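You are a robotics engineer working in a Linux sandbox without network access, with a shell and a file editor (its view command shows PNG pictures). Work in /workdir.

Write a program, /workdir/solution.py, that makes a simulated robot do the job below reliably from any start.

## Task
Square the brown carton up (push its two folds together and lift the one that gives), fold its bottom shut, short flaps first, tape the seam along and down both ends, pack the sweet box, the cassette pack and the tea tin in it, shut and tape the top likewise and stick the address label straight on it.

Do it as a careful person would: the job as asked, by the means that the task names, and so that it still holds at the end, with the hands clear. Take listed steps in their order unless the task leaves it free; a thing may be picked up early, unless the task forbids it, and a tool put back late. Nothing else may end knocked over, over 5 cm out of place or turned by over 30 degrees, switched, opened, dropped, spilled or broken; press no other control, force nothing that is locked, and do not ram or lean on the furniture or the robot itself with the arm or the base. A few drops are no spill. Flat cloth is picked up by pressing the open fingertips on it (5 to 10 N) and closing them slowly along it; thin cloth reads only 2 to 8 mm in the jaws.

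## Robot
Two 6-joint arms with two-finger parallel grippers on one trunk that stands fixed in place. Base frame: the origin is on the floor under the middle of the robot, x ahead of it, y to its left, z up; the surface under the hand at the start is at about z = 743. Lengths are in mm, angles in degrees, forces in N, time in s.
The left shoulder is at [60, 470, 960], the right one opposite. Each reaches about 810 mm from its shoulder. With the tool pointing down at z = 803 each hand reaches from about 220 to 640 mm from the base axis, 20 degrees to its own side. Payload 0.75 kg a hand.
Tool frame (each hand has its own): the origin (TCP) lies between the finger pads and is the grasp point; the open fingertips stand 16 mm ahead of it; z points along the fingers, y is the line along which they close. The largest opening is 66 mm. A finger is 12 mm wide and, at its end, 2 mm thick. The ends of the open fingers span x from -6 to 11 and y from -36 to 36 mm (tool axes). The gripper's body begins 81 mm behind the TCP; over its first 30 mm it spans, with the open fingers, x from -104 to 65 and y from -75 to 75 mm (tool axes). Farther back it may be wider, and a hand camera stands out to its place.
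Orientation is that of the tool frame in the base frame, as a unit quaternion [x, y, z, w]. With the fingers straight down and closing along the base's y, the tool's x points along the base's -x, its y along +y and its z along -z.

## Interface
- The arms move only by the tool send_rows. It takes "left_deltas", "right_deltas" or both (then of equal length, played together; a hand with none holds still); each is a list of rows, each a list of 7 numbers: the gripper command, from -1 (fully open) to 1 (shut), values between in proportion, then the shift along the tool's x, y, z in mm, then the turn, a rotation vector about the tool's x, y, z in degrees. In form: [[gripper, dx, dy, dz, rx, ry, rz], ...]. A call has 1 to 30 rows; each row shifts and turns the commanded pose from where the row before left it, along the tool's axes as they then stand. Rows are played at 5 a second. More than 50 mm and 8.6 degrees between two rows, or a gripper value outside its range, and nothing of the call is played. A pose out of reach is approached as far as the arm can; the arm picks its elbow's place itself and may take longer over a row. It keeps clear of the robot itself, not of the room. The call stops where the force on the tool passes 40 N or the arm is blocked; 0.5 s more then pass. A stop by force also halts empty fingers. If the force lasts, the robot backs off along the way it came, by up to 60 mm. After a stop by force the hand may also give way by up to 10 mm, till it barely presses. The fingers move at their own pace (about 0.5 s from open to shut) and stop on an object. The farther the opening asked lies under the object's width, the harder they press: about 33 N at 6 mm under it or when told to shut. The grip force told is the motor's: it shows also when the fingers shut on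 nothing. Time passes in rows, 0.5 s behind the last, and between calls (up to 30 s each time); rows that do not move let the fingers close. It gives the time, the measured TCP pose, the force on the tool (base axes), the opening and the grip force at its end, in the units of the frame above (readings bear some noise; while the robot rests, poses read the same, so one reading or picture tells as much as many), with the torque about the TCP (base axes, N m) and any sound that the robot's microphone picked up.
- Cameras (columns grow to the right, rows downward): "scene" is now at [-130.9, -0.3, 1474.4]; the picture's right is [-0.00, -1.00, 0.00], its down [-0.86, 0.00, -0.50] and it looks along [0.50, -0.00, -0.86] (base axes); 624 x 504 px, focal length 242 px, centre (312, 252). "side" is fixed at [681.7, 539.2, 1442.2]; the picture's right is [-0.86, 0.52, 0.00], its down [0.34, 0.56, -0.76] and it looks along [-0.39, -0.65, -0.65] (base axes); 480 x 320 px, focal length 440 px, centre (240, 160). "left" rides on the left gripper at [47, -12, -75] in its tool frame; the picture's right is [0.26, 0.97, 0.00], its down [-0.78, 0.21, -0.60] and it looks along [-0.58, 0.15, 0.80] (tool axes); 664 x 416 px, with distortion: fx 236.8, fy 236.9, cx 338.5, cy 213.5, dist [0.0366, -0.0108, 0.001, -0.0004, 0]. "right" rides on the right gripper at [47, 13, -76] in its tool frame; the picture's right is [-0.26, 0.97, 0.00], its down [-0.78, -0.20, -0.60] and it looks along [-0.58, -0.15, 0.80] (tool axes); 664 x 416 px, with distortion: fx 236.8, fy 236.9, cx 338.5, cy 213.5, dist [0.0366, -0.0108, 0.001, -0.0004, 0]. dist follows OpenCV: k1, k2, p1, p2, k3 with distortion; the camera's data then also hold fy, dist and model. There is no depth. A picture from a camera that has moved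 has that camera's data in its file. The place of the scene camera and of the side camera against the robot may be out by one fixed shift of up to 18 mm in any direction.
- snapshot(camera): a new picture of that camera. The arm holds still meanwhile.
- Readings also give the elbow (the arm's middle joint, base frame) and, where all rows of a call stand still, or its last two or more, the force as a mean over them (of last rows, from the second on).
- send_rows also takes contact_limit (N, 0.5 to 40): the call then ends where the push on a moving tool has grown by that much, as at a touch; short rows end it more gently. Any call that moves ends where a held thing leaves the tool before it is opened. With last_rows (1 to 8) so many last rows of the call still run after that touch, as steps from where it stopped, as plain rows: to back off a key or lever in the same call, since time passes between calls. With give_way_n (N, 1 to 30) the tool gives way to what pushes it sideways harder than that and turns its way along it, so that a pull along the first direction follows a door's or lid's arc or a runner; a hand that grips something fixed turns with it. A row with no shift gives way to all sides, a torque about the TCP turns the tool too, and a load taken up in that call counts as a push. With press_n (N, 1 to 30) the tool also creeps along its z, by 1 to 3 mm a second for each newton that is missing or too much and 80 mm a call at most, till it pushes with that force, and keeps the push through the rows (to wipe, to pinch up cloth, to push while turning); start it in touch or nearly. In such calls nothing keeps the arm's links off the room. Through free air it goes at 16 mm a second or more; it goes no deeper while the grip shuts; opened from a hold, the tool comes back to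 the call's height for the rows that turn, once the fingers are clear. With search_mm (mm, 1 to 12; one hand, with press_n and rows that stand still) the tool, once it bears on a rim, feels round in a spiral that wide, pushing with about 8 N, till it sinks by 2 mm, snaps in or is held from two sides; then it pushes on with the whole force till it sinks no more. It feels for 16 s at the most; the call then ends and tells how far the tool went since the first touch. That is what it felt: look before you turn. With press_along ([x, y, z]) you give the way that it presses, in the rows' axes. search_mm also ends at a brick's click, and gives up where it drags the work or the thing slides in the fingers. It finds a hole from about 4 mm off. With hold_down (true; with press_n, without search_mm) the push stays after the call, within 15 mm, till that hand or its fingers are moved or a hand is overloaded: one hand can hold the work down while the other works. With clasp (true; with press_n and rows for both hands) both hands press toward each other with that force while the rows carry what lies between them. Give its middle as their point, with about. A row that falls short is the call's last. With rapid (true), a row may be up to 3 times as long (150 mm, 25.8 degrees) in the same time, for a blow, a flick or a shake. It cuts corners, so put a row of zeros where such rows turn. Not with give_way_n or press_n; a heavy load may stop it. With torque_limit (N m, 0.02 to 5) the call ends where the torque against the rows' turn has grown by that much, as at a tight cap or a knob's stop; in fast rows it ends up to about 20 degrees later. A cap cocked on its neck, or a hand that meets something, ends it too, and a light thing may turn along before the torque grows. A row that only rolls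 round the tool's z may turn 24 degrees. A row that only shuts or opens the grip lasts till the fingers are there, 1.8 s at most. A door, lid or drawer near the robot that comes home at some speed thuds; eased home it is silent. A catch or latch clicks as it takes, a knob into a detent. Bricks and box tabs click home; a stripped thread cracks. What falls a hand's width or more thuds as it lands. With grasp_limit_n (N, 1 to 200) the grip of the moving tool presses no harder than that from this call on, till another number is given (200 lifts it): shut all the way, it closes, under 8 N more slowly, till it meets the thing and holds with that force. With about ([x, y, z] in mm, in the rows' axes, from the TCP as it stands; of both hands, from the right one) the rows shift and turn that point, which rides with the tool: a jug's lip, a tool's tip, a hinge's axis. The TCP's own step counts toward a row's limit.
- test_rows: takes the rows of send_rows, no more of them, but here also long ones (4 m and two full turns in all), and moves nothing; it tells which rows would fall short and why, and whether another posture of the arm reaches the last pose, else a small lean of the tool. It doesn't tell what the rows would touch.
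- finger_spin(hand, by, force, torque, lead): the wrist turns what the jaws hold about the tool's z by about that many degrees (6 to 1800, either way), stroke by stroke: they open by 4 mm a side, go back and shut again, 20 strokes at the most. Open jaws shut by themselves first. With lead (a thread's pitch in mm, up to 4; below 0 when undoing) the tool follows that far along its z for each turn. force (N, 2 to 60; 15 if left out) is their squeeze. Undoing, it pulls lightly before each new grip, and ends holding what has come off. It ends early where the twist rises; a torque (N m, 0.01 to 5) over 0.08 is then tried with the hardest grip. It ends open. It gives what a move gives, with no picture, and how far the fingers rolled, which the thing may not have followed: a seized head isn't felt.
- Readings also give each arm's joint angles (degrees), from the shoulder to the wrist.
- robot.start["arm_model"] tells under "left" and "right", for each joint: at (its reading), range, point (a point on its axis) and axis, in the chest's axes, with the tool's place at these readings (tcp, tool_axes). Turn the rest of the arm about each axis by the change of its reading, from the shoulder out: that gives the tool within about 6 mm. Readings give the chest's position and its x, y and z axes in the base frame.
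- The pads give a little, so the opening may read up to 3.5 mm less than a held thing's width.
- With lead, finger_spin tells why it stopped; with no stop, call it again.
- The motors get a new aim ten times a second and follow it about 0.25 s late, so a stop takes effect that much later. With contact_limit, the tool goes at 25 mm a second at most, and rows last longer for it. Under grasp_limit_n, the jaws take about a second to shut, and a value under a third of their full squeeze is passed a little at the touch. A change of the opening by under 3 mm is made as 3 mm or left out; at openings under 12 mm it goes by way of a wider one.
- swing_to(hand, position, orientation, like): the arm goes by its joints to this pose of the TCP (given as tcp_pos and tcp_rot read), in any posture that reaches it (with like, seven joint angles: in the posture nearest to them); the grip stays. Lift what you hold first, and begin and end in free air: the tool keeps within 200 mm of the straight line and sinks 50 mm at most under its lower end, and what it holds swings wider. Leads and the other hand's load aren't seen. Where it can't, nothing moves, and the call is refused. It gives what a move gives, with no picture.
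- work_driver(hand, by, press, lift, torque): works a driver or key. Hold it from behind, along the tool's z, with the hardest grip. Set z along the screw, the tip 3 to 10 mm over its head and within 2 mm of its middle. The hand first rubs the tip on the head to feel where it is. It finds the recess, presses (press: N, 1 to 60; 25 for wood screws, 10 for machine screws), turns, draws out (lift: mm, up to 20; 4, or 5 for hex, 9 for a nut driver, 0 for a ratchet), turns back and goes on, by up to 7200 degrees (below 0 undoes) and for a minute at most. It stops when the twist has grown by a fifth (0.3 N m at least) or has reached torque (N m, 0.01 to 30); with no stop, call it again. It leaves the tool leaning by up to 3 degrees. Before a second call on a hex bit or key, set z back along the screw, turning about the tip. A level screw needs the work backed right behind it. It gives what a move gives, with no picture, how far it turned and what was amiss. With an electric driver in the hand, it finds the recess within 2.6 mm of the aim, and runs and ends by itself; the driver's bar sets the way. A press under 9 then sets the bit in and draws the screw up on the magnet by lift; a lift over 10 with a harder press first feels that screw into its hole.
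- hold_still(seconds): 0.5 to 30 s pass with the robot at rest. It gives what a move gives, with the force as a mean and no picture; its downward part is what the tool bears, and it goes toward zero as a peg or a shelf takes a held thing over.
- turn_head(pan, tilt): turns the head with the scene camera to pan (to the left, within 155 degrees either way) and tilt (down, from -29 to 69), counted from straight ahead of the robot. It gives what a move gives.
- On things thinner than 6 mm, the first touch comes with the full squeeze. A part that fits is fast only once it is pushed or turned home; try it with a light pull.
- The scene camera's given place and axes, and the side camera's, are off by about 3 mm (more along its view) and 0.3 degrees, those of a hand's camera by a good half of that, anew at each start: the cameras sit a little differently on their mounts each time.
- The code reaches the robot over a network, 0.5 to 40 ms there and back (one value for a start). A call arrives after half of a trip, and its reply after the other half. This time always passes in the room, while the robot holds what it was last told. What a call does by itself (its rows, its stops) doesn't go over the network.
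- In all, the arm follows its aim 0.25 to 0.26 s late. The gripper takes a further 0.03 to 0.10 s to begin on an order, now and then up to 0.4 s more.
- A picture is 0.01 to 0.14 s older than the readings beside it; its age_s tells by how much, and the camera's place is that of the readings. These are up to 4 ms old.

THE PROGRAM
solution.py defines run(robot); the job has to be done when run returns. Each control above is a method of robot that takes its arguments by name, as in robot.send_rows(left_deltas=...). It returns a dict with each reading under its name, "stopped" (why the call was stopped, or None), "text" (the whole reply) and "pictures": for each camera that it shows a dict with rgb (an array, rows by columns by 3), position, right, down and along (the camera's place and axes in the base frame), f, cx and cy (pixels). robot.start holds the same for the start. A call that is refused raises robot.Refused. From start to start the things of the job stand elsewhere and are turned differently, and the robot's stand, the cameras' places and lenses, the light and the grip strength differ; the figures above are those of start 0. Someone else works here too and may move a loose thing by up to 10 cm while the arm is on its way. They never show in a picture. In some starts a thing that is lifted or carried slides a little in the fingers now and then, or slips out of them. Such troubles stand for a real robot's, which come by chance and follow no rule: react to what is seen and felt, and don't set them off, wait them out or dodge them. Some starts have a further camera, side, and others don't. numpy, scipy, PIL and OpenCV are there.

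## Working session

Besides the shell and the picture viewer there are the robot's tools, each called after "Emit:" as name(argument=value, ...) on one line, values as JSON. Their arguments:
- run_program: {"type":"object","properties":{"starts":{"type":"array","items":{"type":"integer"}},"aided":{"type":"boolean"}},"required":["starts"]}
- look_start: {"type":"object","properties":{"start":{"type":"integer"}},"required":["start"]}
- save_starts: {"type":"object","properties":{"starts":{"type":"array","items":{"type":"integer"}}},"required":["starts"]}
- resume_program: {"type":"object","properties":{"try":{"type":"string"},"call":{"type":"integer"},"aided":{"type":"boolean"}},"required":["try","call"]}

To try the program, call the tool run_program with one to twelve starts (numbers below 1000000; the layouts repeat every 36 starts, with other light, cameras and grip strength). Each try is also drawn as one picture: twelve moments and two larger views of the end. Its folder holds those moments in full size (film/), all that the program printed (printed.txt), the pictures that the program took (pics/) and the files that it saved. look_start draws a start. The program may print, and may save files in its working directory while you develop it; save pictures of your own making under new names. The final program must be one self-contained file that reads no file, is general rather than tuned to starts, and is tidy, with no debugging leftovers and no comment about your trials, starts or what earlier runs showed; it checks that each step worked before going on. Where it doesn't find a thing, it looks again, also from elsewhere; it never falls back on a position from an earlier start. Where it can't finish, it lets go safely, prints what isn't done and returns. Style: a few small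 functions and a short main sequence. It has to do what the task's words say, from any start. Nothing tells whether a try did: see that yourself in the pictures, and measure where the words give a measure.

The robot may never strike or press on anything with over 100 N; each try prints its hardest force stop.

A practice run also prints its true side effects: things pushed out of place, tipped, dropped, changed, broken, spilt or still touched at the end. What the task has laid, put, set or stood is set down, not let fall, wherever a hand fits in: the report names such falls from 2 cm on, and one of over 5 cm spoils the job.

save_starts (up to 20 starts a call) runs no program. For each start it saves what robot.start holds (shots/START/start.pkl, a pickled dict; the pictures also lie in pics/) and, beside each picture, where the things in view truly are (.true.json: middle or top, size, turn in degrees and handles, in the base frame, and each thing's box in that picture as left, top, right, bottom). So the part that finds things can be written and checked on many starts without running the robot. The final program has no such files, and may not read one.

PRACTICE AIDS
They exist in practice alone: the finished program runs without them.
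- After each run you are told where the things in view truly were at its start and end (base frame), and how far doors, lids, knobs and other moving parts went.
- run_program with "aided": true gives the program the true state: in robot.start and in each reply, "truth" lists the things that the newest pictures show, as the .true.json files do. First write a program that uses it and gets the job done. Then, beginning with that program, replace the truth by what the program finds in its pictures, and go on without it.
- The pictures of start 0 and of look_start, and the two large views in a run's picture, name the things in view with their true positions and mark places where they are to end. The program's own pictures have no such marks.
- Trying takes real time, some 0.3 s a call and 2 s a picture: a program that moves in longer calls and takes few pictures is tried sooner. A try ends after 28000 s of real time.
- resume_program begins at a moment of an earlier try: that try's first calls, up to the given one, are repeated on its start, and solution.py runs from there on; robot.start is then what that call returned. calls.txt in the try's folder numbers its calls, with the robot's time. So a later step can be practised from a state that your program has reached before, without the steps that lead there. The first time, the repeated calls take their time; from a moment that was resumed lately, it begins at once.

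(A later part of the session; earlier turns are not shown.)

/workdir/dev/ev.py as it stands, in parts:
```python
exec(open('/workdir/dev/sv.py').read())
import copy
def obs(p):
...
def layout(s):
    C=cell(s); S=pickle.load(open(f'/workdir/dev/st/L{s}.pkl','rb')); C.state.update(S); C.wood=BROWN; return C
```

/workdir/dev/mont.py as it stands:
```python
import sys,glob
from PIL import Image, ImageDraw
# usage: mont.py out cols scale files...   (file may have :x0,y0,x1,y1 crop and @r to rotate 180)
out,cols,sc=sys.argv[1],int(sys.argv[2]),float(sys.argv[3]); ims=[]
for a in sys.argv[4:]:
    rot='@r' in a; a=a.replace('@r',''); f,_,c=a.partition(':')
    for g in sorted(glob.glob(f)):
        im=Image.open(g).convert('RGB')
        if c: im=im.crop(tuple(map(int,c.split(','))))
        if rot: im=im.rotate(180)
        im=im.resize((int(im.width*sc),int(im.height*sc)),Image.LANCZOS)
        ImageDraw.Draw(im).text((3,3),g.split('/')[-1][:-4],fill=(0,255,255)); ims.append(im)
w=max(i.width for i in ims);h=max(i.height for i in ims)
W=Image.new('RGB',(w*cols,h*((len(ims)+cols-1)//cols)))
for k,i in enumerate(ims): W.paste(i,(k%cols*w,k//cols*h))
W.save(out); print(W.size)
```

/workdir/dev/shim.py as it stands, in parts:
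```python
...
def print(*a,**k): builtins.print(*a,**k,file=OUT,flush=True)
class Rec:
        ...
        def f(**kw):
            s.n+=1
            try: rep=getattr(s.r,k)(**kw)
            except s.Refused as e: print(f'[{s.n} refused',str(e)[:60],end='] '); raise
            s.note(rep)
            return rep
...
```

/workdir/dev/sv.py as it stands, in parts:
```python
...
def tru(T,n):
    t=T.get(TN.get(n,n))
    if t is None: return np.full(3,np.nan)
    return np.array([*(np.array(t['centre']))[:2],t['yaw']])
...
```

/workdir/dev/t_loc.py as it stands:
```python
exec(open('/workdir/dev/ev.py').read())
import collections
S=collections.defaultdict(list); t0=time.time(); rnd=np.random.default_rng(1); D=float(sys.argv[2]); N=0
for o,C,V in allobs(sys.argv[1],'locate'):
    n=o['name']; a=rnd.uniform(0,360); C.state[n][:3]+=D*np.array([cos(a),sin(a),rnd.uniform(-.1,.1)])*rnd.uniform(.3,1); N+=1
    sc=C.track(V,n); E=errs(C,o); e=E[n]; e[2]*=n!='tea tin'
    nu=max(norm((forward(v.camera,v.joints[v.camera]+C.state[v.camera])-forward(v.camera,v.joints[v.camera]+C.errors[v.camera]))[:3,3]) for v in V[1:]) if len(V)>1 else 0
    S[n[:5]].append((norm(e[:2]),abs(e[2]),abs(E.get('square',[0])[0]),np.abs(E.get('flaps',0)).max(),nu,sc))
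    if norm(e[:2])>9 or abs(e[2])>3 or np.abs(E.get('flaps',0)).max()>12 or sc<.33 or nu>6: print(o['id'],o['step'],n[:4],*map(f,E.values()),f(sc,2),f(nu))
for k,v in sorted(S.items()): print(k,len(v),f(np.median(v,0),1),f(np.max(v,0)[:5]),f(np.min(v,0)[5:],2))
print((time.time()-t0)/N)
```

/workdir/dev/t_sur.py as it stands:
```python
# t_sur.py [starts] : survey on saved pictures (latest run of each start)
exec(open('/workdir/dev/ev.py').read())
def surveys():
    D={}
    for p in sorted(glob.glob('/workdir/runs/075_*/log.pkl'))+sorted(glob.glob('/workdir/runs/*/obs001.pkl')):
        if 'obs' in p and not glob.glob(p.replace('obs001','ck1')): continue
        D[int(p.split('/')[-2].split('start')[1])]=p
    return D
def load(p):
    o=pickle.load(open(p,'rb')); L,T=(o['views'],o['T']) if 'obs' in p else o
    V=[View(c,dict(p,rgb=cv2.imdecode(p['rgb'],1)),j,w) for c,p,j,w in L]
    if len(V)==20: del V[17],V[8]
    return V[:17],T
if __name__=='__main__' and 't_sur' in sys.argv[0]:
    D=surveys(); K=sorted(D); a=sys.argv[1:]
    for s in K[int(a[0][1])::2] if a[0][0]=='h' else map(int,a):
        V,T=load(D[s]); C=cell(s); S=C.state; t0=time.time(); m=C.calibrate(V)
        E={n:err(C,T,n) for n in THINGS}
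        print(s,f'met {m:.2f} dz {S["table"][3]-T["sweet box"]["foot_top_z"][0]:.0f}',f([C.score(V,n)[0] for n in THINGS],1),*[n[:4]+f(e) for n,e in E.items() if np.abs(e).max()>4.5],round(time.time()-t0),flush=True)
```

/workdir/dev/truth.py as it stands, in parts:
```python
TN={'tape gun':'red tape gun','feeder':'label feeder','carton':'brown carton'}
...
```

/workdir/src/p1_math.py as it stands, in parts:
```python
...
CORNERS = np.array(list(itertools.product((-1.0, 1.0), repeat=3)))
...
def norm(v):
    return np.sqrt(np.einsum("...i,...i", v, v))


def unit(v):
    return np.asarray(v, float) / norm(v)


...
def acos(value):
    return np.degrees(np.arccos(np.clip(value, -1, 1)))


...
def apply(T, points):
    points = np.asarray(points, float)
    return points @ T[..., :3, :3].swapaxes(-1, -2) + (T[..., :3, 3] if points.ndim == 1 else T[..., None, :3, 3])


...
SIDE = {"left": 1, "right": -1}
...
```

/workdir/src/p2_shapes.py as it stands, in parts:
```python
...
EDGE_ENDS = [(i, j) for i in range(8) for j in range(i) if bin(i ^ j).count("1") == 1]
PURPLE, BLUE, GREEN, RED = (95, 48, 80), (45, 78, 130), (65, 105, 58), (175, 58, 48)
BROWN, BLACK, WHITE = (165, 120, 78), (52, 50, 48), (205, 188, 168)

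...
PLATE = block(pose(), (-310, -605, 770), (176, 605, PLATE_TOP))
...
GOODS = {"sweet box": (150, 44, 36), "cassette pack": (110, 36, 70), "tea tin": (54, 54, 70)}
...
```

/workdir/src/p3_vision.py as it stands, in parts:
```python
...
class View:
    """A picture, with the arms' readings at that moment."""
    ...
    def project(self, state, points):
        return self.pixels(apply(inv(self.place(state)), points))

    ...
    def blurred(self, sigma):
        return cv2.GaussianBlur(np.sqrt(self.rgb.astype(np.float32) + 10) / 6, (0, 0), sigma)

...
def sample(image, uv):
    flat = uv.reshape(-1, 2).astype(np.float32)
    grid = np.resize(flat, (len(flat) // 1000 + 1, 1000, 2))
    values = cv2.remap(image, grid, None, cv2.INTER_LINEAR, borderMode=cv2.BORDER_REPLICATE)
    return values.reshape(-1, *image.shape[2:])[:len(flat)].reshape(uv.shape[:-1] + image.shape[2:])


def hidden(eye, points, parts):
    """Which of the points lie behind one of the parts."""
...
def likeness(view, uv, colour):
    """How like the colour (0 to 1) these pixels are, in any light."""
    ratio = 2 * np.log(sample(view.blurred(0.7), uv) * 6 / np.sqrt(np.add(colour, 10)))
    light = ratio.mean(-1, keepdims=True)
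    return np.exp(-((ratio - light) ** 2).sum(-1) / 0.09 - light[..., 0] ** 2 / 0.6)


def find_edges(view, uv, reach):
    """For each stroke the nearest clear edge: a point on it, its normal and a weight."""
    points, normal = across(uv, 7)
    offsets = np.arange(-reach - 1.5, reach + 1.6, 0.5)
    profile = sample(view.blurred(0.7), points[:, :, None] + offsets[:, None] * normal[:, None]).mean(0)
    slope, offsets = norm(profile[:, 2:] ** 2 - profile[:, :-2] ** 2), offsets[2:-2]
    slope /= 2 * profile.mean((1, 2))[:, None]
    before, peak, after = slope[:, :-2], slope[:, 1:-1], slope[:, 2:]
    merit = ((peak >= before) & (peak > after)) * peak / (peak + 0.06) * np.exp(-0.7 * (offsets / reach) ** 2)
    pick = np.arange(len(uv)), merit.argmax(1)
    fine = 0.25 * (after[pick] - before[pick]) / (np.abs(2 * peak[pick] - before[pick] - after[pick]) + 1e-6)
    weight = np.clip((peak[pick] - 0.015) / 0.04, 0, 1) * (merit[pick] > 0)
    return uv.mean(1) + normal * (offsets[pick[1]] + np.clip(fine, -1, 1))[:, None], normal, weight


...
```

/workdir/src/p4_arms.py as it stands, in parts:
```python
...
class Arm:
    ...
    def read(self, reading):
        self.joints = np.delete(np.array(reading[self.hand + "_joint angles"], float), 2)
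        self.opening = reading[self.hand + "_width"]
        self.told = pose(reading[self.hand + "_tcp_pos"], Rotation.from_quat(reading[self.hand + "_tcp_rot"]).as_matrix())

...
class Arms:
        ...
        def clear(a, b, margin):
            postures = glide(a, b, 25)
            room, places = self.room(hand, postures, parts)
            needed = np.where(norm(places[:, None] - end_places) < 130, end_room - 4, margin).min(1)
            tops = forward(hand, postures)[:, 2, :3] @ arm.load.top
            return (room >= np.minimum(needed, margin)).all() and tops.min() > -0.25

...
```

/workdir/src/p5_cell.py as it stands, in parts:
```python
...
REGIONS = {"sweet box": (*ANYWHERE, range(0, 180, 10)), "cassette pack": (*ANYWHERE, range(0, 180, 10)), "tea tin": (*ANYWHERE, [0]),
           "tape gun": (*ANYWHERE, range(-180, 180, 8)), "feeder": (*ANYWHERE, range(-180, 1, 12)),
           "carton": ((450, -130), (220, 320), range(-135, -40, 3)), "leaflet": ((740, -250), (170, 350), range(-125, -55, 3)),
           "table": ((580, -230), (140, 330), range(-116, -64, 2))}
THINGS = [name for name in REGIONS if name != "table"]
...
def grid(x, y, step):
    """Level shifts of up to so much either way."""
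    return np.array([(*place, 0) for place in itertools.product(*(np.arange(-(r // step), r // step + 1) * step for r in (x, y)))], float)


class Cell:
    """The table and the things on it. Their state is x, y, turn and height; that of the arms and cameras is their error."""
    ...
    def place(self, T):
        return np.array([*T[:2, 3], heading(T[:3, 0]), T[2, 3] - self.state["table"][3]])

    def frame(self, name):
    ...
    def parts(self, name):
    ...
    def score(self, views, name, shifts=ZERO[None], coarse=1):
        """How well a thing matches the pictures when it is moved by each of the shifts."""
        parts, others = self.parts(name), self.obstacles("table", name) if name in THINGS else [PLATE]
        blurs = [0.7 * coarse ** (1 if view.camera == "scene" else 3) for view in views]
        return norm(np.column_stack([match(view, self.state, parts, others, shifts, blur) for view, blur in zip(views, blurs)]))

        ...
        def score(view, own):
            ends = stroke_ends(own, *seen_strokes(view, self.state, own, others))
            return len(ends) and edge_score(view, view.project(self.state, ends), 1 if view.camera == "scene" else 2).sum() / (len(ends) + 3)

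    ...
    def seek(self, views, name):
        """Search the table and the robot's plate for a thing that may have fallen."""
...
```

```bash
cd /workdir && cat > dev/t_col2.py <<'E'
# colours of the things in the saved start pictures
exec(open('/workdir/dev/ev.py').read())
import os,json
rows={}
for s in sorted(int(d) for d in os.listdir('/workdir/shots')):
    st=pickle.load(open(f'/workdir/shots/{s}/start.pkl','rb'))
    class Rb: start=st
    C=Cell(Rb); C.wood=BROWN
    T=json.load(open(f'/workdir/shots/{s}/pics/000_scene.true.json')); T=T['things'] if isinstance(T,dict) and 'things' in T else T
    T={t['name']:t for t in T} if isinstance(T,list) else T
    ns=[n for n in THINGS if TN.get(n,n) in T and n!='leaflet']
    for n in ns: C.state[n]=np.array([*tru(T,n),0])
    for g in GOODS:
        if g in T: C.state['table'][3]=T[g]['foot_top_z'][0]
    for cam in('scene','left','right'):
        v=View(cam,st['pictures'][cam],{h:C.arms[h].joints for h in SIDE},{h:66 for h in SIDE})
        for n in ns:
            if cam!='scene' and n!='carton': continue
            others=[p for m in ns if m!=n for p in C.parts(m)]+[PLATE]
            for part in C.parts(n):
                if part.colour:
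                    P=apply(part.T,np.vstack([CORNERS*(a,.4,.5) for a in(.1,.3,.5,.7,.85)])*part.half); uv=v.project(C.state,P); seen=~hidden(v.place(C.state)[:3,3],P,others)&(sample(v.clear(C.state),uv)>0)
                    rows.setdefault((n+'/label'*(n=='feeder' and part.colour==WHITE),part.colour),{}).setdefault((s,cam),[]).extend(sample(v.rgb,uv)[seen])
        if cam=='scene' and 'carton' in ns:
            uv=v.project(C.state,(520,-200,740)+grid(150,400,20)); rows.setdefault(('wood',BROWN),{})[s,cam]=list(sample(v.rgb,uv)[sample(v.clear(C.state),uv)>0])
pickle.dump(rows,open('/tmp/cols2.pkl','wb'))
E
cat > /tmp/c3.py <<'E'
import pickle,numpy as np,sys
np.set_printoptions(precision=2,suppress=True,linewidth=200)
N=lambda v:np.linalg.norm(v,axis=-1)
for fn in('/tmp/cols.pkl','/tmp/cols2.pkl'):
  R=pickle.load(open(fn,'rb')); W={k[0]:np.median(v,0)+10 for (n,c),D in R.items() if n=='wood' for k,v in D.items()}
  for (n,c),D in R.items():
    K=[k for k,v in D.items() if len(v)>(5 if n!='wood' else 0)]; M=np.array([np.median(D[k],0) for k in K])+10; m=np.median(M,0)
    ang=lambda M,c:np.degrees(N(M/N(M)[:,None]-c/N(c))); c=np.add(c,10); a=ang(M,c); w=np.array(list(W.values()))
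    print(n[:12].ljust(12),len(M),c-10,(m-10).round(),'ang',np.percentile(a,[50,95,100]).round(),'med',np.percentile(ang(M,m),[50,95,100]).round(),'light',np.percentile(np.log(N(M)/N(c)),[0,5,50,95,100]),'wood',np.percentile(ang(w,c),[0,5,50]).round(),[K[i][0] for i in np.argsort(-a)[:3]])
E
OMP_NUM_THREADS=1 timeout 300 python3 dev/t_col2.py; timeout 100 python3 /tmp/c3.py
```

```text
sweet box    138 [95 48 80] [98. 54. 79.] ang [ 3.  6. 10.] med [2. 5. 8.] light [-0.27 -0.22  0.03  0.19  0.27] wood [11. 13. 16.] [25, 33, 42]
cassette pac 138 [ 45  78 130] [ 58.  82. 112.] ang [ 7. 23. 26.] med [ 5. 16. 19.] light [-0.53 -0.33 -0.01  0.19  0.53] wood [28. 30. 33.] [38, 47, 25]
tea tin      138 [ 65 105  58] [65. 88. 52.] ang [ 4.  9. 12.] med [3. 5. 9.] light [-0.49 -0.42 -0.1   0.19  0.38] wood [14. 15. 17.] [34, 35, 47]
tape gun     138 [175  58  48] [161.  60.  50.] ang [ 4.  9. 13.] med [ 3.  8. 10.] light [-0.33 -0.23 -0.06  0.14  0.31] wood [13. 14. 19.] [57, 68, 5]
feeder       138 [52 50 48] [70. 68. 66.] ang [ 2.  4. 16.] med [ 2.  4. 17.] light [-0.19 -0.06  0.27  0.52  0.77] wood [ 7.  9. 12.] [48, 55, 32]
feeder/label 138 [205 188 168] [201. 190. 178.] ang [2. 4. 6.] med [2. 4. 5.] light [-0.26 -0.2   0.02  0.15  0.19] wood [4. 6. 9.] [67, 41, 54]
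carton       138 [165 120  78] [156. 119.  76.] ang [2. 4. 6.] med [2. 4. 5.] light [-0.46 -0.22 -0.04  0.14  0.18] wood [1. 1. 3.] [67, 55, 54]
leaflet      138 [205 188 168] [139. 105.  72.] ang [ 9. 13. 17.] med [2. 5. 8.] light [-0.93 -0.69 -0.51 -0.29 -0.24] wood [4. 6. 9.] [26, 14, 34]
wood         46 [165 120  78] [162. 125.  82.] ang [3. 5. 7.] med [2. 5. 6.] light [-0.28 -0.22  0.    0.17  0.24] wood [1. 1. 3.] [55, 36, 52]
sweet box    156 [95 48 80] [95. 52. 70.] ang [ 4.  9. 12.] med [2. 6. 9.] light [-0.61 -0.31 -0.03  0.27  0.5 ] wood [12. 13. 16.] [720003, 720009, 46]
cassette pac 155 [ 45  78 130] [ 53.  74. 106.] ang [ 6. 17. 26.] med [ 4. 11. 20.] light [-0.65 -0.38 -0.1   0.23  0.5 ] wood [27. 30. 34.] [19, 2041, 2020]
tea tin      155 [ 65 105  58] [66. 90. 50.] ang [ 5. 11. 12.] med [3. 7. 9.] light [-0.47 -0.39 -0.1   0.15  0.33] wood [13. 14. 18.] [2069, 720009, 2037]
feeder       108 [52 50 48] [140. 115. 104.] ang [ 3. 13. 18.] med [ 4.  8. 13.] light [-0.7   0.05  0.79  1.28  1.38] wood [ 6.  9. 12.] [2227, 22, 2034]
feeder/label 105 [205 188 168] [202. 192. 177.] ang [2. 4. 5.] med [2. 3. 5.] light [-0.49 -0.33  0.02  0.22  0.28] wood [ 3.  6. 10.] [5, 720016, 720025]
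carton       384 [165 120  78] [153. 115.  72.] ang [2. 4. 6.] med [2. 4. 7.] light [-0.47 -0.31 -0.06  0.19  0.35] wood [0. 1. 3.] [2022, 2039, 2032]
wood         129 [165 120  78] [159. 121.  78.] ang [3. 6. 8.] med [2. 5. 8.] light [-0.36 -0.26 -0.01  0.27  0.34] wood [0. 1. 3.] [2060, 2032, 2016]
tape gun     32 [175  58  48] [154.  53.  43.] ang [3. 7. 9.] med [3. 6. 9.] light [-0.31 -0.25 -0.11  0.12  0.26] wood [12. 15. 18.] [2032, 720016, 2041]
```

```bash
cd /workdir && cat dev/ed.py && python3 - <<'E'
import re
p='src/p3_vision.py'; s=open(p).read()
a=s.index('    ratio = 2 * np.log(sample'); b=s.index('def find_edges')
s=s[:a]+'''    seen, colour = (6 * sample(view.blurred(0.7), uv)) ** 2, np.add(colour, 10)
    light = norm(seen) / norm(colour)
    return np.exp(-(acos(seen @ unit(colour) / norm(seen)) / 9) ** 2 - np.log(light) ** 2 / 0.6)


'''+s[b:]
open(p,'w').write(s)
p='src/p2_shapes.py'; s=open(p).read()
s=s.replace("(95, 48, 80), (45, 78, 130), (65, 105, 58), (175, 58, 48)","(97, 51, 77), (47, 76, 120), (64, 95, 52), (165, 56, 44)").replace("(165, 120, 78), (52, 50, 48), (205, 188, 168)","(158, 118, 75), (56, 54, 52), (203, 189, 172)")
open(p,'w').write(s)
p='dev/t_sur.py'; s=open(p).read()
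s=s.replace('''        print(s,f'met''','''        SC=[C.score(V,n)[0] for n in THINGS]; ALL.append([m,*SC]); 
        if m<.3 or min(SC[:6])<.7 or max(np.abs(e).max() for n,e in E.items() if n!='leaflet' and np.isfinite(e).all())>4.5 or np.abs(E['leaflet']).max()>12: print(s,f'met''').replace("D=surveys();","ALL=[]; D=surveys();")+"    print(len(ALL),f(np.median(ALL,0),2),f(np.min(ALL,0),2))\n"
open(p,'w').write(s)
E
export OMP_NUM_THREADS=1; (timeout 570 python3 dev/t_sur.py h0 > /tmp/h0.txt 2>&1 &  timeout 570 python3 dev/t_sur.py h1 > /tmp/h1.txt 2>&1; wait); cat /tmp/h0.txt /tmp/h1.txt
```

```text
def sub(f,a,b):
    import glob; f=glob.glob(f'/workdir/src/p{f}*')[0] if isinstance(f,int) else f
    s=open(f).read(); assert a in s,(f,a[:80]); open(f,'w').write(s.replace(a,b))
def cut(f,a,b,new):
    import glob; f=glob.glob(f'/workdir/src/p{f}*')[0] if isinstance(f,int) else f
    s=open(f).read(); i=s.index(a); j=len(s) if b is None else s.index(b,i+1); open(f,'w').write(s[:i]+new+s[j:])
2 met 0.67 dz -0 (2.1 1.4 1.9 1.1 1.7 1.6 1.8) tape(-6 -4 0) leaf(-3 -5 -1) 30
6 met 0.61 dz -0 (1.8 1.6 1.8 1.1 2.0 1.7 1.4) tape(-5 -1 -0) 28
10 met 0.37 dz -2 (2.2 1.7 1.7 0.2 1.6 0.6 0.4) cart(-362 202 -105) 41
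14 met 0.70 dz -0 (2.3 1.9 1.5 1.1 2.1 1.4 1.4) cart(4 6 -0) 30
16 met 0.68 dz 1 (2.0 1.5 1.7 1.0 2.0 1.5 1.4) tape(5 4 1) 30
20 met 0.57 dz 1 (1.9 1.5 1.4 1.0 2.0 1.4 1.3) cass(-1 5 1) tea (3 6 0) feed(2 5 0) leaf(8 1 -1) 33
22 met 0.60 dz 3 (2.2 1.5 1.7 0.9 1.8 1.5 1.4) cass(0 5 2) tea (1 6 0) tape(10 6 1) feed(2 7 0) cart(3 5 -0) leaf(6 10 1) 29
24 met 0.60 dz 1 (2.1 1.4 1.3 1.0 1.8 1.4 1.6) tape(-6 -5 -0) feed(2 -5 0) leaf(-1 -6 -0) 30
28 met 0.65 dz 0 (2.2 1.4 1.4 1.0 2.0 1.5 1.8) tape(-5 -4 -0) 34
32 met 0.70 dz -1 (2.0 1.4 1.9 1.1 1.8 1.6 1.8) tape(7 1 0) 34
34 met 0.69 dz 1 (2.1 1.6 1.8 1.2 2.1 1.4 1.6) tape(7 4 0) cart(6 1 1) 30
15 met 0.74 dz -1 (1.9 1.8 1.6 1.0 1.9 1.2 1.6) tape(5 -1 -0) 27
31 met 0.66 dz 3 (1.7 1.9 1.6 0.8 2.1 1.2 1.4) tape(5 -0 -0) 34
37 met 0.67 dz 1 (2.0 1.2 1.4 1.2 1.9 1.5 1.5) tape(5 1 0) 31
```

```bash
cd /workdir && export OMP_NUM_THREADS=1; (timeout 570 python3 dev/t_sur.py 288 38 40 42 44 47 49 52 54 60 64 68 > /tmp/h0.txt 2>&1 &  timeout 570 python3 dev/t_sur.py 39 41 43 46 48 51 53 55 62 67 > /tmp/h1.txt 2>&1; wait); cat /tmp/h0.txt /tmp/h1.txt
```

```text
40 met 0.63 dz 5 (2.0 1.6 1.8 1.0 1.9 1.3 1.5) tape(5 6 0) feed(0 -5 -1) 31
42 met 0.65 dz 1 (1.6 1.4 1.7 1.0 1.9 1.7 1.4) tape(-6 -1 -1) 30
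44 met 0.62 dz 4 (1.9 1.7 1.8 0.8 1.9 1.5 1.2) tape(5 2 -0) 29
52 met 0.66 dz 1 (2.1 1.8 1.8 1.3 2.1 1.5 1.4) tape(5 3 1) 28
60 met 0.66 dz 1 (2.2 1.4 1.4 1.0 2.0 1.6 1.6) tea (0 -5 -0) tape(-6 -5 -0) feed(0 -6 -0) cart(-5 -4 -0) leaf(-2 -9 -1) 29
64 met 0.63 dz 3 (2.2 1.4 1.6 1.1 2.0 1.6 1.6) tape(-5 -3 0) leaf(1 -5 0) 28
68 met 0.69 dz 1 (1.8 1.5 1.5 0.9 1.9 1.4 1.6) tape(5 1 0) 28
12 (0.66 2.07 1.54 1.68 1.02 1.90 1.52 1.54) (0.62 1.60 1.40 1.35 0.83 1.72 1.33 1.20)
KeyError 46 [('dev/t_sur.py', 17)]
```

```bash
cd /workdir && export OMP_NUM_THREADS=1; ( (timeout 300 python3 dev/t_sur.py 48 51 53 55 62 67; timeout 200 python3 dev/t_loc.py 128 0) > /tmp/h0.txt 2>&1 &  timeout 570 python3 dev/t_loc.py 119_start6 0 > /tmp/h1.txt 2>&1; wait); cat /tmp/h0.txt /tmp/h1.txt
```

```text
51 met 0.70 dz 1 (1.9 1.9 1.8 0.9 2.0 1.3 1.4) tape(5 0 -0) 29
55 met 0.66 dz -2 (1.9 1.3 1.7 1.3 1.9 1.5 1.8) cass(-1 5 0) tea (-1 5 0) leaf(-0 5 -0) 28
62 met 0.67 dz 2 (2.2 1.9 1.9 1.0 2.1 1.5 1.4) cart(5 4 0) 28
67 met 0.66 dz 2 (2.0 2.0 1.8 0.9 1.9 1.1 1.5) tape(5 0 -0) 29
6 (0.69 2.03 1.86 1.75 1.07 1.96 1.46 1.50) (0.66 1.93 1.30 1.70 0.91 1.85 1.12 1.43)
casse 2 (1.9 0.1 0.0 0.0 0.6 0.6) (3 0 0 0 1) (0.58)
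sweet 2 (2.3 0.3 0.0 0.0 1.1 0.6) (3 0 0 0 2) (0.55)
tape  1 (2.5 0.6 0.0 0.0 2.4 0.6) (3 1 0 0 2) (0.59)
tea t 2 (4.3 0.0 0.0 0.0 1.1 0.7) (5 0 0 0 2) (0.53)
0.2681396688733782
119_60/16 9 cart (1) (0 0 4 0) (-27 -8 -0 0) (0.39) (5)
119_60/22 11 cart (1) (-0 -10 -2 -13) (-4 -6 -2 0) (0.49) (3)
119_60/23 11 cart (2) (-56 -1 -1 2) (-2 -6 -1 0) (0.53) (1)
119_60/27 11 tape (-6 -7 0 0) (0.73) (1)
119_60/31 11 tape (-6 -7 -0 0) (0.72) (2)
119_60/38 14 cart (-2) (-0 -1 -0 -1) (-24 4 2 0) (0.34) (2)
119_60/39 14 cart (-2) (1 -1 -0 -1) (-11 -0 -1 0) (0.36) (1)
119_60/58 19 cart (-0) (-0 1 -1 2) (-3 -9 -1 0) (0.67) (1)
119_60/64 19 tape (-6 -8 -0 0) (0.72) (2)
119_60/68 19 tape (-6 -7 0 0) (0.74) (1)
119_60/70 22 feed (-8 -6 -0 0) (0.80) (2)
119_62/5 2 swee (-18 -22 -4 0) (0.51) (0)
119_62/20 9 cart (5) (1 0 0 0) (-25 8 -1 0) (0.40) (2)
119_62/39 14 cart (-1) (13 0 -0 0) (0 2 -0 0) (0.57) (2)
119_62/40 14 cart (-1) (14 -0 -1 -2) (1 2 0 0) (0.50) (2)
119_62/41 14 cart (-1) (17 -0 -1 -2) (1 2 0 0) (0.43) (2)
119_64/22 9 cart (-0) (-3 0 0 0) (-29 2 -0 0) (0.37) (2)
119_64/40 13 cart (-0) (-15 0 -0 0) (-0 -2 -3 0) (0.50) (3)
119_64/41 14 cart (-0) (18 0 0 0) (-3 -3 -0 0) (0.52) (2)
119_67/18 9 cart (5) (0 0 2 -0) (-26 -2 -1 0) (0.33) (2)
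119_67/37 14 cart (-0) (14 0 -0 0) (-2 -1 0 0) (0.53) (4)
119_67/38 14 cart (-0) (16 0 0 -1) (-1 -1 0 0) (0.59) (2)
119_67/39 14 cart (-0) (15 0 -1 -1) (-2 -0 0 0) (0.41) (1)
119_68/22 9 cart (4) (2 0 0 -0) (57 -0 -2 0) (0.30) (5)
119_68/24 10 cart (-1) (3 -12 -6 -12) (-4 1 0 0) (0.55) (2)
119_68/25 11 cart (-0) (1 -10 -3 -13) (-2 0 -0 0) (0.56) (3)
119_68/66 19 cart (1) (-0 0 1 -45) (-1 0 -0 0) (0.49) (0)
119_68/70 19 cart (1) (-0 -1 1 -45) (1 0 -0 0) (0.80) (2)
119_68/74 22 cart (1) (-0 0 1 -45) (-1 1 0 0) (0.56) (2)
119_68/75 23 cart (1) (-0 -1 1 -45) (2 -0 -0 0) (0.78) (3)
carto 210 (3.1 0.3 0.6 2.7 2.0 0.6) (57 3 5 56 5) (0.30)
casse 20 (2.2 0.3 0.0 0.0 1.0 0.7) (6 1 0 0 2) (0.59)
feede 5 (6.1 0.4 0.0 0.0 1.4 0.8) (9 3 0 0 2) (0.76)
sweet 22 (3.4 0.2 0.0 0.0 1.2 0.6) (29 4 0 0 3) (0.44)
tape  29 (6.7 0.4 0.0 0.0 1.2 0.7) (10 1 0 0 2) (0.63)
tea t 22 (2.0 0.0 0.0 0.0 1.1 0.6) (6 0 0 0 4) (0.34)
0.8226961810867508
```

```bash
cd /workdir && ls dev/t_*; cat dev/t_seek.py 2>/dev/null; mkdir -p /tmp/old && rm -rf /tmp/old/* && cp -r dev /tmp/old/dev_ && sed -i 's#/workdir/src/#/workdir/bak/src120/#' /tmp/old/dev_/sv.py && sed -i 's#/workdir/dev/sv.py#/tmp/old/dev_/sv.py#' /tmp/old/dev_/ev.py && sed -i 's#/workdir/dev/ev.py#/tmp/old/dev_/ev.py#' /tmp/old/dev_/t_*.py && OMP_NUM_THREADS=1 timeout 500 python3 /tmp/old/dev_/t_loc.py 119_start6 0 | grep -v " cart "
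```

```text
dev/t_cell.py
dev/t_col.py
dev/t_col2.py
dev/t_drift.py
dev/t_flap.py
dev/t_flap0.py
dev/t_flap1.py
dev/t_flap2.py
dev/t_fr.py
dev/t_held.py
dev/t_loc.py
dev/t_pass.py
dev/t_show.py
dev/t_state.py
dev/t_sur.py
119_60/27 11 tape (-6 -7 0 0) (0.70) (1)
119_60/31 11 tape (-6 -7 -0 0) (0.69) (2)
119_60/64 19 tape (-6 -8 -0 0) (0.69) (2)
119_60/68 19 tape (-6 -7 0 0) (0.71) (1)
119_60/70 22 feed (-8 -6 -0 0) (0.81) (2)
119_62/5 2 swee (-18 -22 -4 0) (0.47) (0)
carto 210 (3.0 0.3 0.6 2.8 2.0 0.6) (57 3 5 56 6) (0.29)
casse 20 (2.2 0.3 0.0 0.0 1.0 0.7) (6 1 0 0 2) (0.56)
feede 5 (6.1 0.4 0.0 0.0 1.4 0.8) (9 1 0 0 2) (0.76)
sweet 22 (3.4 0.2 0.0 0.0 1.2 0.5) (29 4 0 0 3) (0.40)
tape  29 (6.7 0.4 0.0 0.0 1.2 0.7) (10 1 0 0 2) (0.60)
tea t 22 (2.0 0.0 0.0 0.0 1.1 0.6) (6 0 0 0 4) (0.34)
0.8325803945590924
```

```bash
cd /workdir && cat > dev/t_seek.py <<'E'
exec(open('/workdir/dev/ev.py').read())
for p in sorted(glob.glob('/workdir/runs/1[01-2]*/obs*.pkl')):
    if int(p.split('/')[-2][:3])<109: continue
    o=pickle.load(open(p,'rb'))
    if o['kind']!='seek' or not o['views']: continue
    o,C,V=obs(p); n=o['name']; t=o['T'].get(TN.get(n,n),{})
    if not t: continue
    s0=C.seek(V[:3],n); s=C.seek(V[:5],n); print(o['id'],n[:4],f([s0,s],2),C.toppled[n] or '',f(C.frame(n)[:2,3]-t['centre'][:2]),t.get('tilt',''),end=' | ',flush=True)
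E
cp dev/t_seek.py /tmp/old/dev_/ && sed -i 's#/workdir/dev/ev.py#/tmp/old/dev_/ev.py#' /tmp/old/dev_/t_seek.py; export OMP_NUM_THREADS=1; (timeout 570 python3 dev/t_seek.py > /tmp/h0.txt 2>&1 &  timeout 570 python3 /tmp/old/dev_/t_seek.py > /tmp/h1.txt 2>&1; wait); cat /tmp/h0.txt; echo; echo; cat /tmp/h1.txt
```

```text
109_20/11 swee (0.54 0.54)  (-2 1) 0 | 109_21/32 tape (0.73 0.73)  (-2 -0) 0 | 109_21/36 tape (0.55 0.55) (90, -7) (-21 19) 90 | 109_21/38 tape (0.65 0.65) (90, -7) (-20 17) 90 | 113_9/8 tape (0.94 1.11)  (2 -1) 0 | 114_23/3 tape (0.67 0.69) (-90, 49) (-17 -5) 90 | 114_23/5 tape (0.52 0.67) (-90, -22) (-20 -27) 90 | 116_2/3 tape (0.71 0.75) (-90, 49) (-11 -30) 90 | 116_21/3 tape (0.80 0.85) (180, 2) (0 -3) 180 | 116_5/3 tape (0.70 0.78) (-90, 49) (20 -20) 90 | 117_2/3 tape (0.58 0.58) (180, 2) (-4 -10) 175 | 117_23/3 tape (0.67 0.69) (-90, 49) (4 -32) 90 | 117_23/5 tape (0.94 1.01)  (2 2) 0 | 117_23/9 tape (0.69 0.71) (180, 2) (1 -1) 175 | 117_23/15 tape (0.83 0.86)  (2 -1) 0 | 117_23/19 tape (0.43 0.55) (180, 2) (0 -3) 174 | 117_23/21 tape (0.86 0.97)  (-0 -0) 0 | 117_5/3 tape (0.73 0.87) (-90, 49) (23 -15) 90 | 

109_20/11 swee (0.50 0.50)  (-2 1) 0 | 109_21/32 tape (0.62 0.62)  (-2 -0) 0 | 109_21/36 tape (0.52 0.52) (90, -7) (-21 19) 90 | 109_21/38 tape (0.60 0.60) (90, -7) (-20 17) 90 | 113_9/8 tape (0.92 1.08)  (2 -1) 0 | 114_23/3 tape (0.65 0.66) (-90, 49) (-17 -5) 90 | 114_23/5 tape (0.55 0.69) (-90, -22) (-3 -34) 90 | 116_2/3 tape (0.66 0.70) (-90, 49) (-11 -30) 90 | 116_21/3 tape (0.77 0.81) (180, 2) (0 -3) 180 | 116_5/3 tape (0.68 0.76) (-90, 49) (20 -20) 90 | 117_2/3 tape (0.55 0.56) (180, 2) (-4 -10) 175 | 117_23/3 tape (0.61 0.67) (-90, 49) (4 -32) 90 | 117_23/5 tape (0.91 0.98)  (2 2) 0 | 117_23/9 tape (0.66 0.67) (180, 2) (1 -1) 175 | 117_23/15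 tape (0.79 0.84)  (2 -1) 0 | 117_23/19 tape (0.42 0.52) (180, 2) (0 -3) 174 | 117_23/21 tape (0.82 0.93)  (-0 -0) 0 | 
```

```bash
cd /workdir && cp -r src bak/src129; python3 dev/mont.py a 2 1.3 shots/2011/pics/000_scene.png shots/720013/pics/000_scene.png shots/10/pics/000_scene.png shots/31/pics/000_scene.png; ls dev/st | tr '\n' ' '; cat dev/dry2.py | cut -c1-250; cat > /tmp/a.py <<'E'
exec(open('/workdir/dev/ev.py').read())
for s in (2011,720013,10,31):
    try:
        C=layout(s); print(s,*[n[:4]+f(C.state[n][:3]) for n in REGIONS])
    except Exception as e: print(s,e)
sys.path.insert(0,'/workdir/dev'); from stands import T
print({k:(f(v['centre']),v.get('yaw')) for k,v in T(10).items() if 'flap' not in k and 'wall' not in k})
E
timeout 100 python3 /tmp/a.py
```

```text
0.pkl 1.pkl 11.pkl 2.pkl 3.pkl 4.pkl 5.pkl 6.pkl 7.pkl 8.pkl 9.pkl L0.pkl L1.pkl L11.pkl L12.pkl L13.pkl L14.pkl L15.pkl L16.pkl L17.pkl L18.pkl L19.pkl L2.pkl L20.pkl L2000.pkl L2007.pkl L2011.pkl L2012.pkl L2013.pkl L2018.pkl L2027.pkl L2053.pkl L2065.pkl L21.pkl L22.pkl L23.pkl L24.pkl L25.pkl L26.pkl L27.pkl L28.pkl L29.pkl L3.pkl L30.pkl L31.pkl L32.pkl L33.pkl L34.pkl L35.pkl L4.pkl L5.pkl L6.pkl L7.pkl L720000.pkl L720004.pkl L720013.pkl L720019.pkl L8.pkl L9.pkl # dry2.py layouts... : the whole job on a perfect fake robot
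exec(open('/workdir/dev/sv.py').read())
import traceback,os
class Fake:
    Refused=KeyError
    def __init__(s,n): s.start=pickle.load(open(f'/workdir/shots/{n}/start.pkl','rb')); s.t=0; s.n=0; s.p=0
    def __getattr__(s,k):
        def g(**kw):
            r=dict(text='heard rip rip rip',stopped=None); s.n+=1; s.t+=.5+.2*max(len(kw.get(h+'_deltas',[])) for h in SIDE)
            for h in SIDE:
                for row in kw.get(h+'_deltas',[]): assert norm(row[1:4])<=50 and norm(row[4:])<=8.6,row
                a=J.arms[h]; P=forward(h,a.meant); r.update({h+'_joint angles':np.insert(a.meant,2,0),h+'_width':a.width+12*bool(a.load.name),h+'_tcp_pos':P[:3,3],h+'_tcp_rot':Rotation.from_matrix(P[:3,:3]).as_quat()})
            return r
        return g
def survey(C):
    for h in SIDE: C.arms.travel(h,PARK,66)
    S=pickle.load(open(f'/workdir/dev/st/L{s}.pkl','rb')); S.pop('size',0); C.state.update(S); C.wood=BROWN
def feel(J,h):
    a=J.arms[h]; R.p+=2
    if a.load.name=='tape gun': a.load=load_of('tape gun',GUN_HELD)
    return a.load.grip
def locate(C,n,*h,**k): R.p+=1+len(h)
Cell.track_flaps=lambda *a:0; Cell.tucked_angle=lambda *a:90; Cell.tape_gaps=lambda C:np.zeros(0); Cell.score=lambda *a:[0]; Cell.track=lambda *a:1; Cell.survey=survey; Cell.locate=locate; Job.feel=feel; Job.mark=lambda *a:0; Job.check=lambda *a:0
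def rolled(C,fl): C.lying,C.flipped,C.taped=False,fl[-1][1],False; return True
Cell.rolled=rolled
_P=Plan
def Plan(C):
    p=f'/tmp/plan{s}.pkl'
    if os.environ.get('FRESH') or not os.path.exists(p): P=_P(C); P.cell=None; pickle.dump(P.__dict__,open(p,'wb'))
    P=_P.__new__(_P); P.__dict__=pickle.load(open(p,'rb')); P.cell=C; notes.append(f(P.rating)+'F'*int(norm(P.feeder-P.home['feeder'])>9)); return P
_r=Job.reach
def reach(J,h,paths,but,*above):
    paths=list(paths); k=J.arms.choose(h,paths,J.cell.obstacles('table',*but),J.arms[h].load)[0]
    if k<0: notes.append(f'{step.__name__}/{h[0]}:{k:.0f}')
    return _r(J,h,paths,but,*above)
Job.reach=reach
_lp=_P.label_place
def lp(P):
    p=_lp(P); d=p-P.cell.state['carton'][:3]
    if norm(d)>1: notes.append('lab'+f(d))
    return p
_P.label_place=lp
if os.environ.get('X'): exec(open(os.environ['X']).read())
for s in map(int,sys.argv[1:]):
    R=Fake(s); J=Job(R); t0=time.time(); notes=[]
    try:
        for i,(what,step,*a) in enumerate(sequence(J)): step(*a)
        print(s,'ok',*notes,round(time.time()-t0),flush=True)
    except Failed as e: print(s,'FAIL',i,step.__name__,e,*notes,[fr.name+str(fr.lineno) for fr in traceback.extract_tb(e.__traceback__) if 'p8' in fr.filename],flush=True)
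2011 swee(336 203 40) cass(261 269 -90) tea (402 465 90) tape(747 -214 48) feed(474 379 -52) cart(545 108 -68) leaf(822 219 -52) tabl(637 132 -52)
720013 swee(492 -15 58) cass(373 65 115) tea (450 114 114) tape(875 -389 49) feed(615 198 -57) cart(600 -172 -62) leaf(989 -9 -62) tabl(786 -107 -58)
10 [Errno 2] No such file or directory: '/workdir/dev/st/L10.pkl'
31 swee(381 -94 -5) cass(375 6 -135) tea (613 44 45) tape(377 -679 3) feed(603 -67 -97) cart(462 -309 -113) leaf(736 -426 -97) tabl(543 -357 -97)
KeyError 'centre' [('/tmp/a.py', 7)]Traceback (most recent call last):
    format = EXTENSION[ext]
             ~~~~~~~~~^^^^^
KeyError: ''

The above exception was the direct cause of the following exception:

Traceback (most recent call last):
  File "/workdir/dev/mont.py", line 16, in <module>
    W.save(out); print(W.size)
    ~~~~~~^^^^^
ValueError: unknown file extension: 
```

View /workdir/v/a.png

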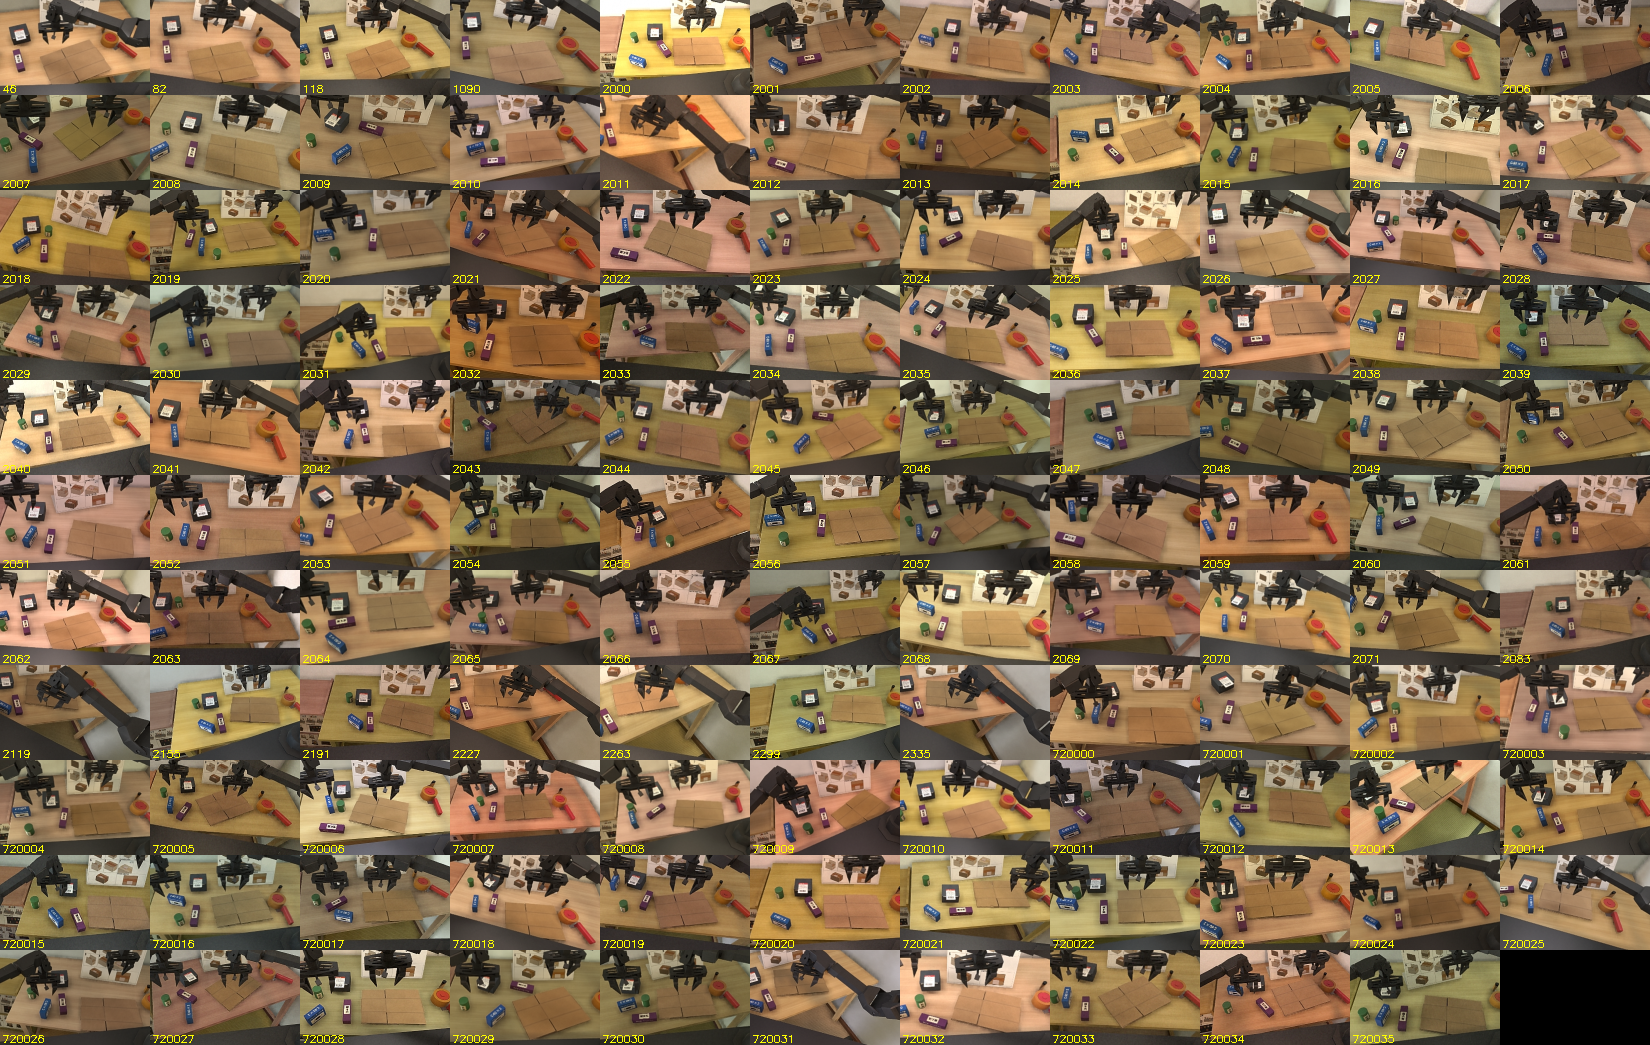

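```bash
cd /workdir && python3 dev/mont.py v/a.png 3 0.9 shots/2011/pics/000_scene.png shots/720013/pics/000_scene.png shots/10/pics/000_scene.png; cat > /tmp/a.py <<'E'
exec(open('/workdir/dev/ev.py').read())
sys.path.insert(0,'/workdir/dev'); from stands import T
print({k:(f(v['centre']),v.get('yaw')) for k,v in T(10).items() if 'flap' not in k and 'wall' not in k and 'centre' in v})
import os
print(sorted((round(pickle.load(open(f'/workdir/shots/{s}/start.pkl','rb'))['head pan, tilt'][0]),int(s)) for s in os.listdir('/workdir/shots'))[::-1][:16])
print(sorted((round(pickle.load(open(f'/workdir/shots/{s}/start.pkl','rb'))['head pan, tilt'][0]),int(s)) for s in os.listdir('/workdir/shots'))[:10])
E
timeout 100 python3 /tmp/a.py
```

```text
(1683, 453)
{'brown carton': ('(699 -188 751)', -24.0), 'sweet box': ('(540 38 767)', 63.0), 'cassette pack': ('(439 208 784)', 154.0), 'tea tin': ('(412 127 784)', 121.0), 'address label': ('(656 153 824)', -27.0), 'label feeder': ('(674 187 787)', -27.0)}
[(31, 2119), (29, 2011), (28, 2335), (26, 2227), (21, 2035), (20, 2021), (17, 720025), (17, 19), (16, 720031), (16, 720018), (16, 2005), (16, 2003), (14, 25), (13, 1090), (11, 720005), (11, 720001)]
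[(-27, 720009), (-21, 2047), (-20, 2155), (-19, 15), (-19, 2006), (-19, 2055), (-18, 2067), (-18, 2299), (-16, 720008), (-15, 6)]
```

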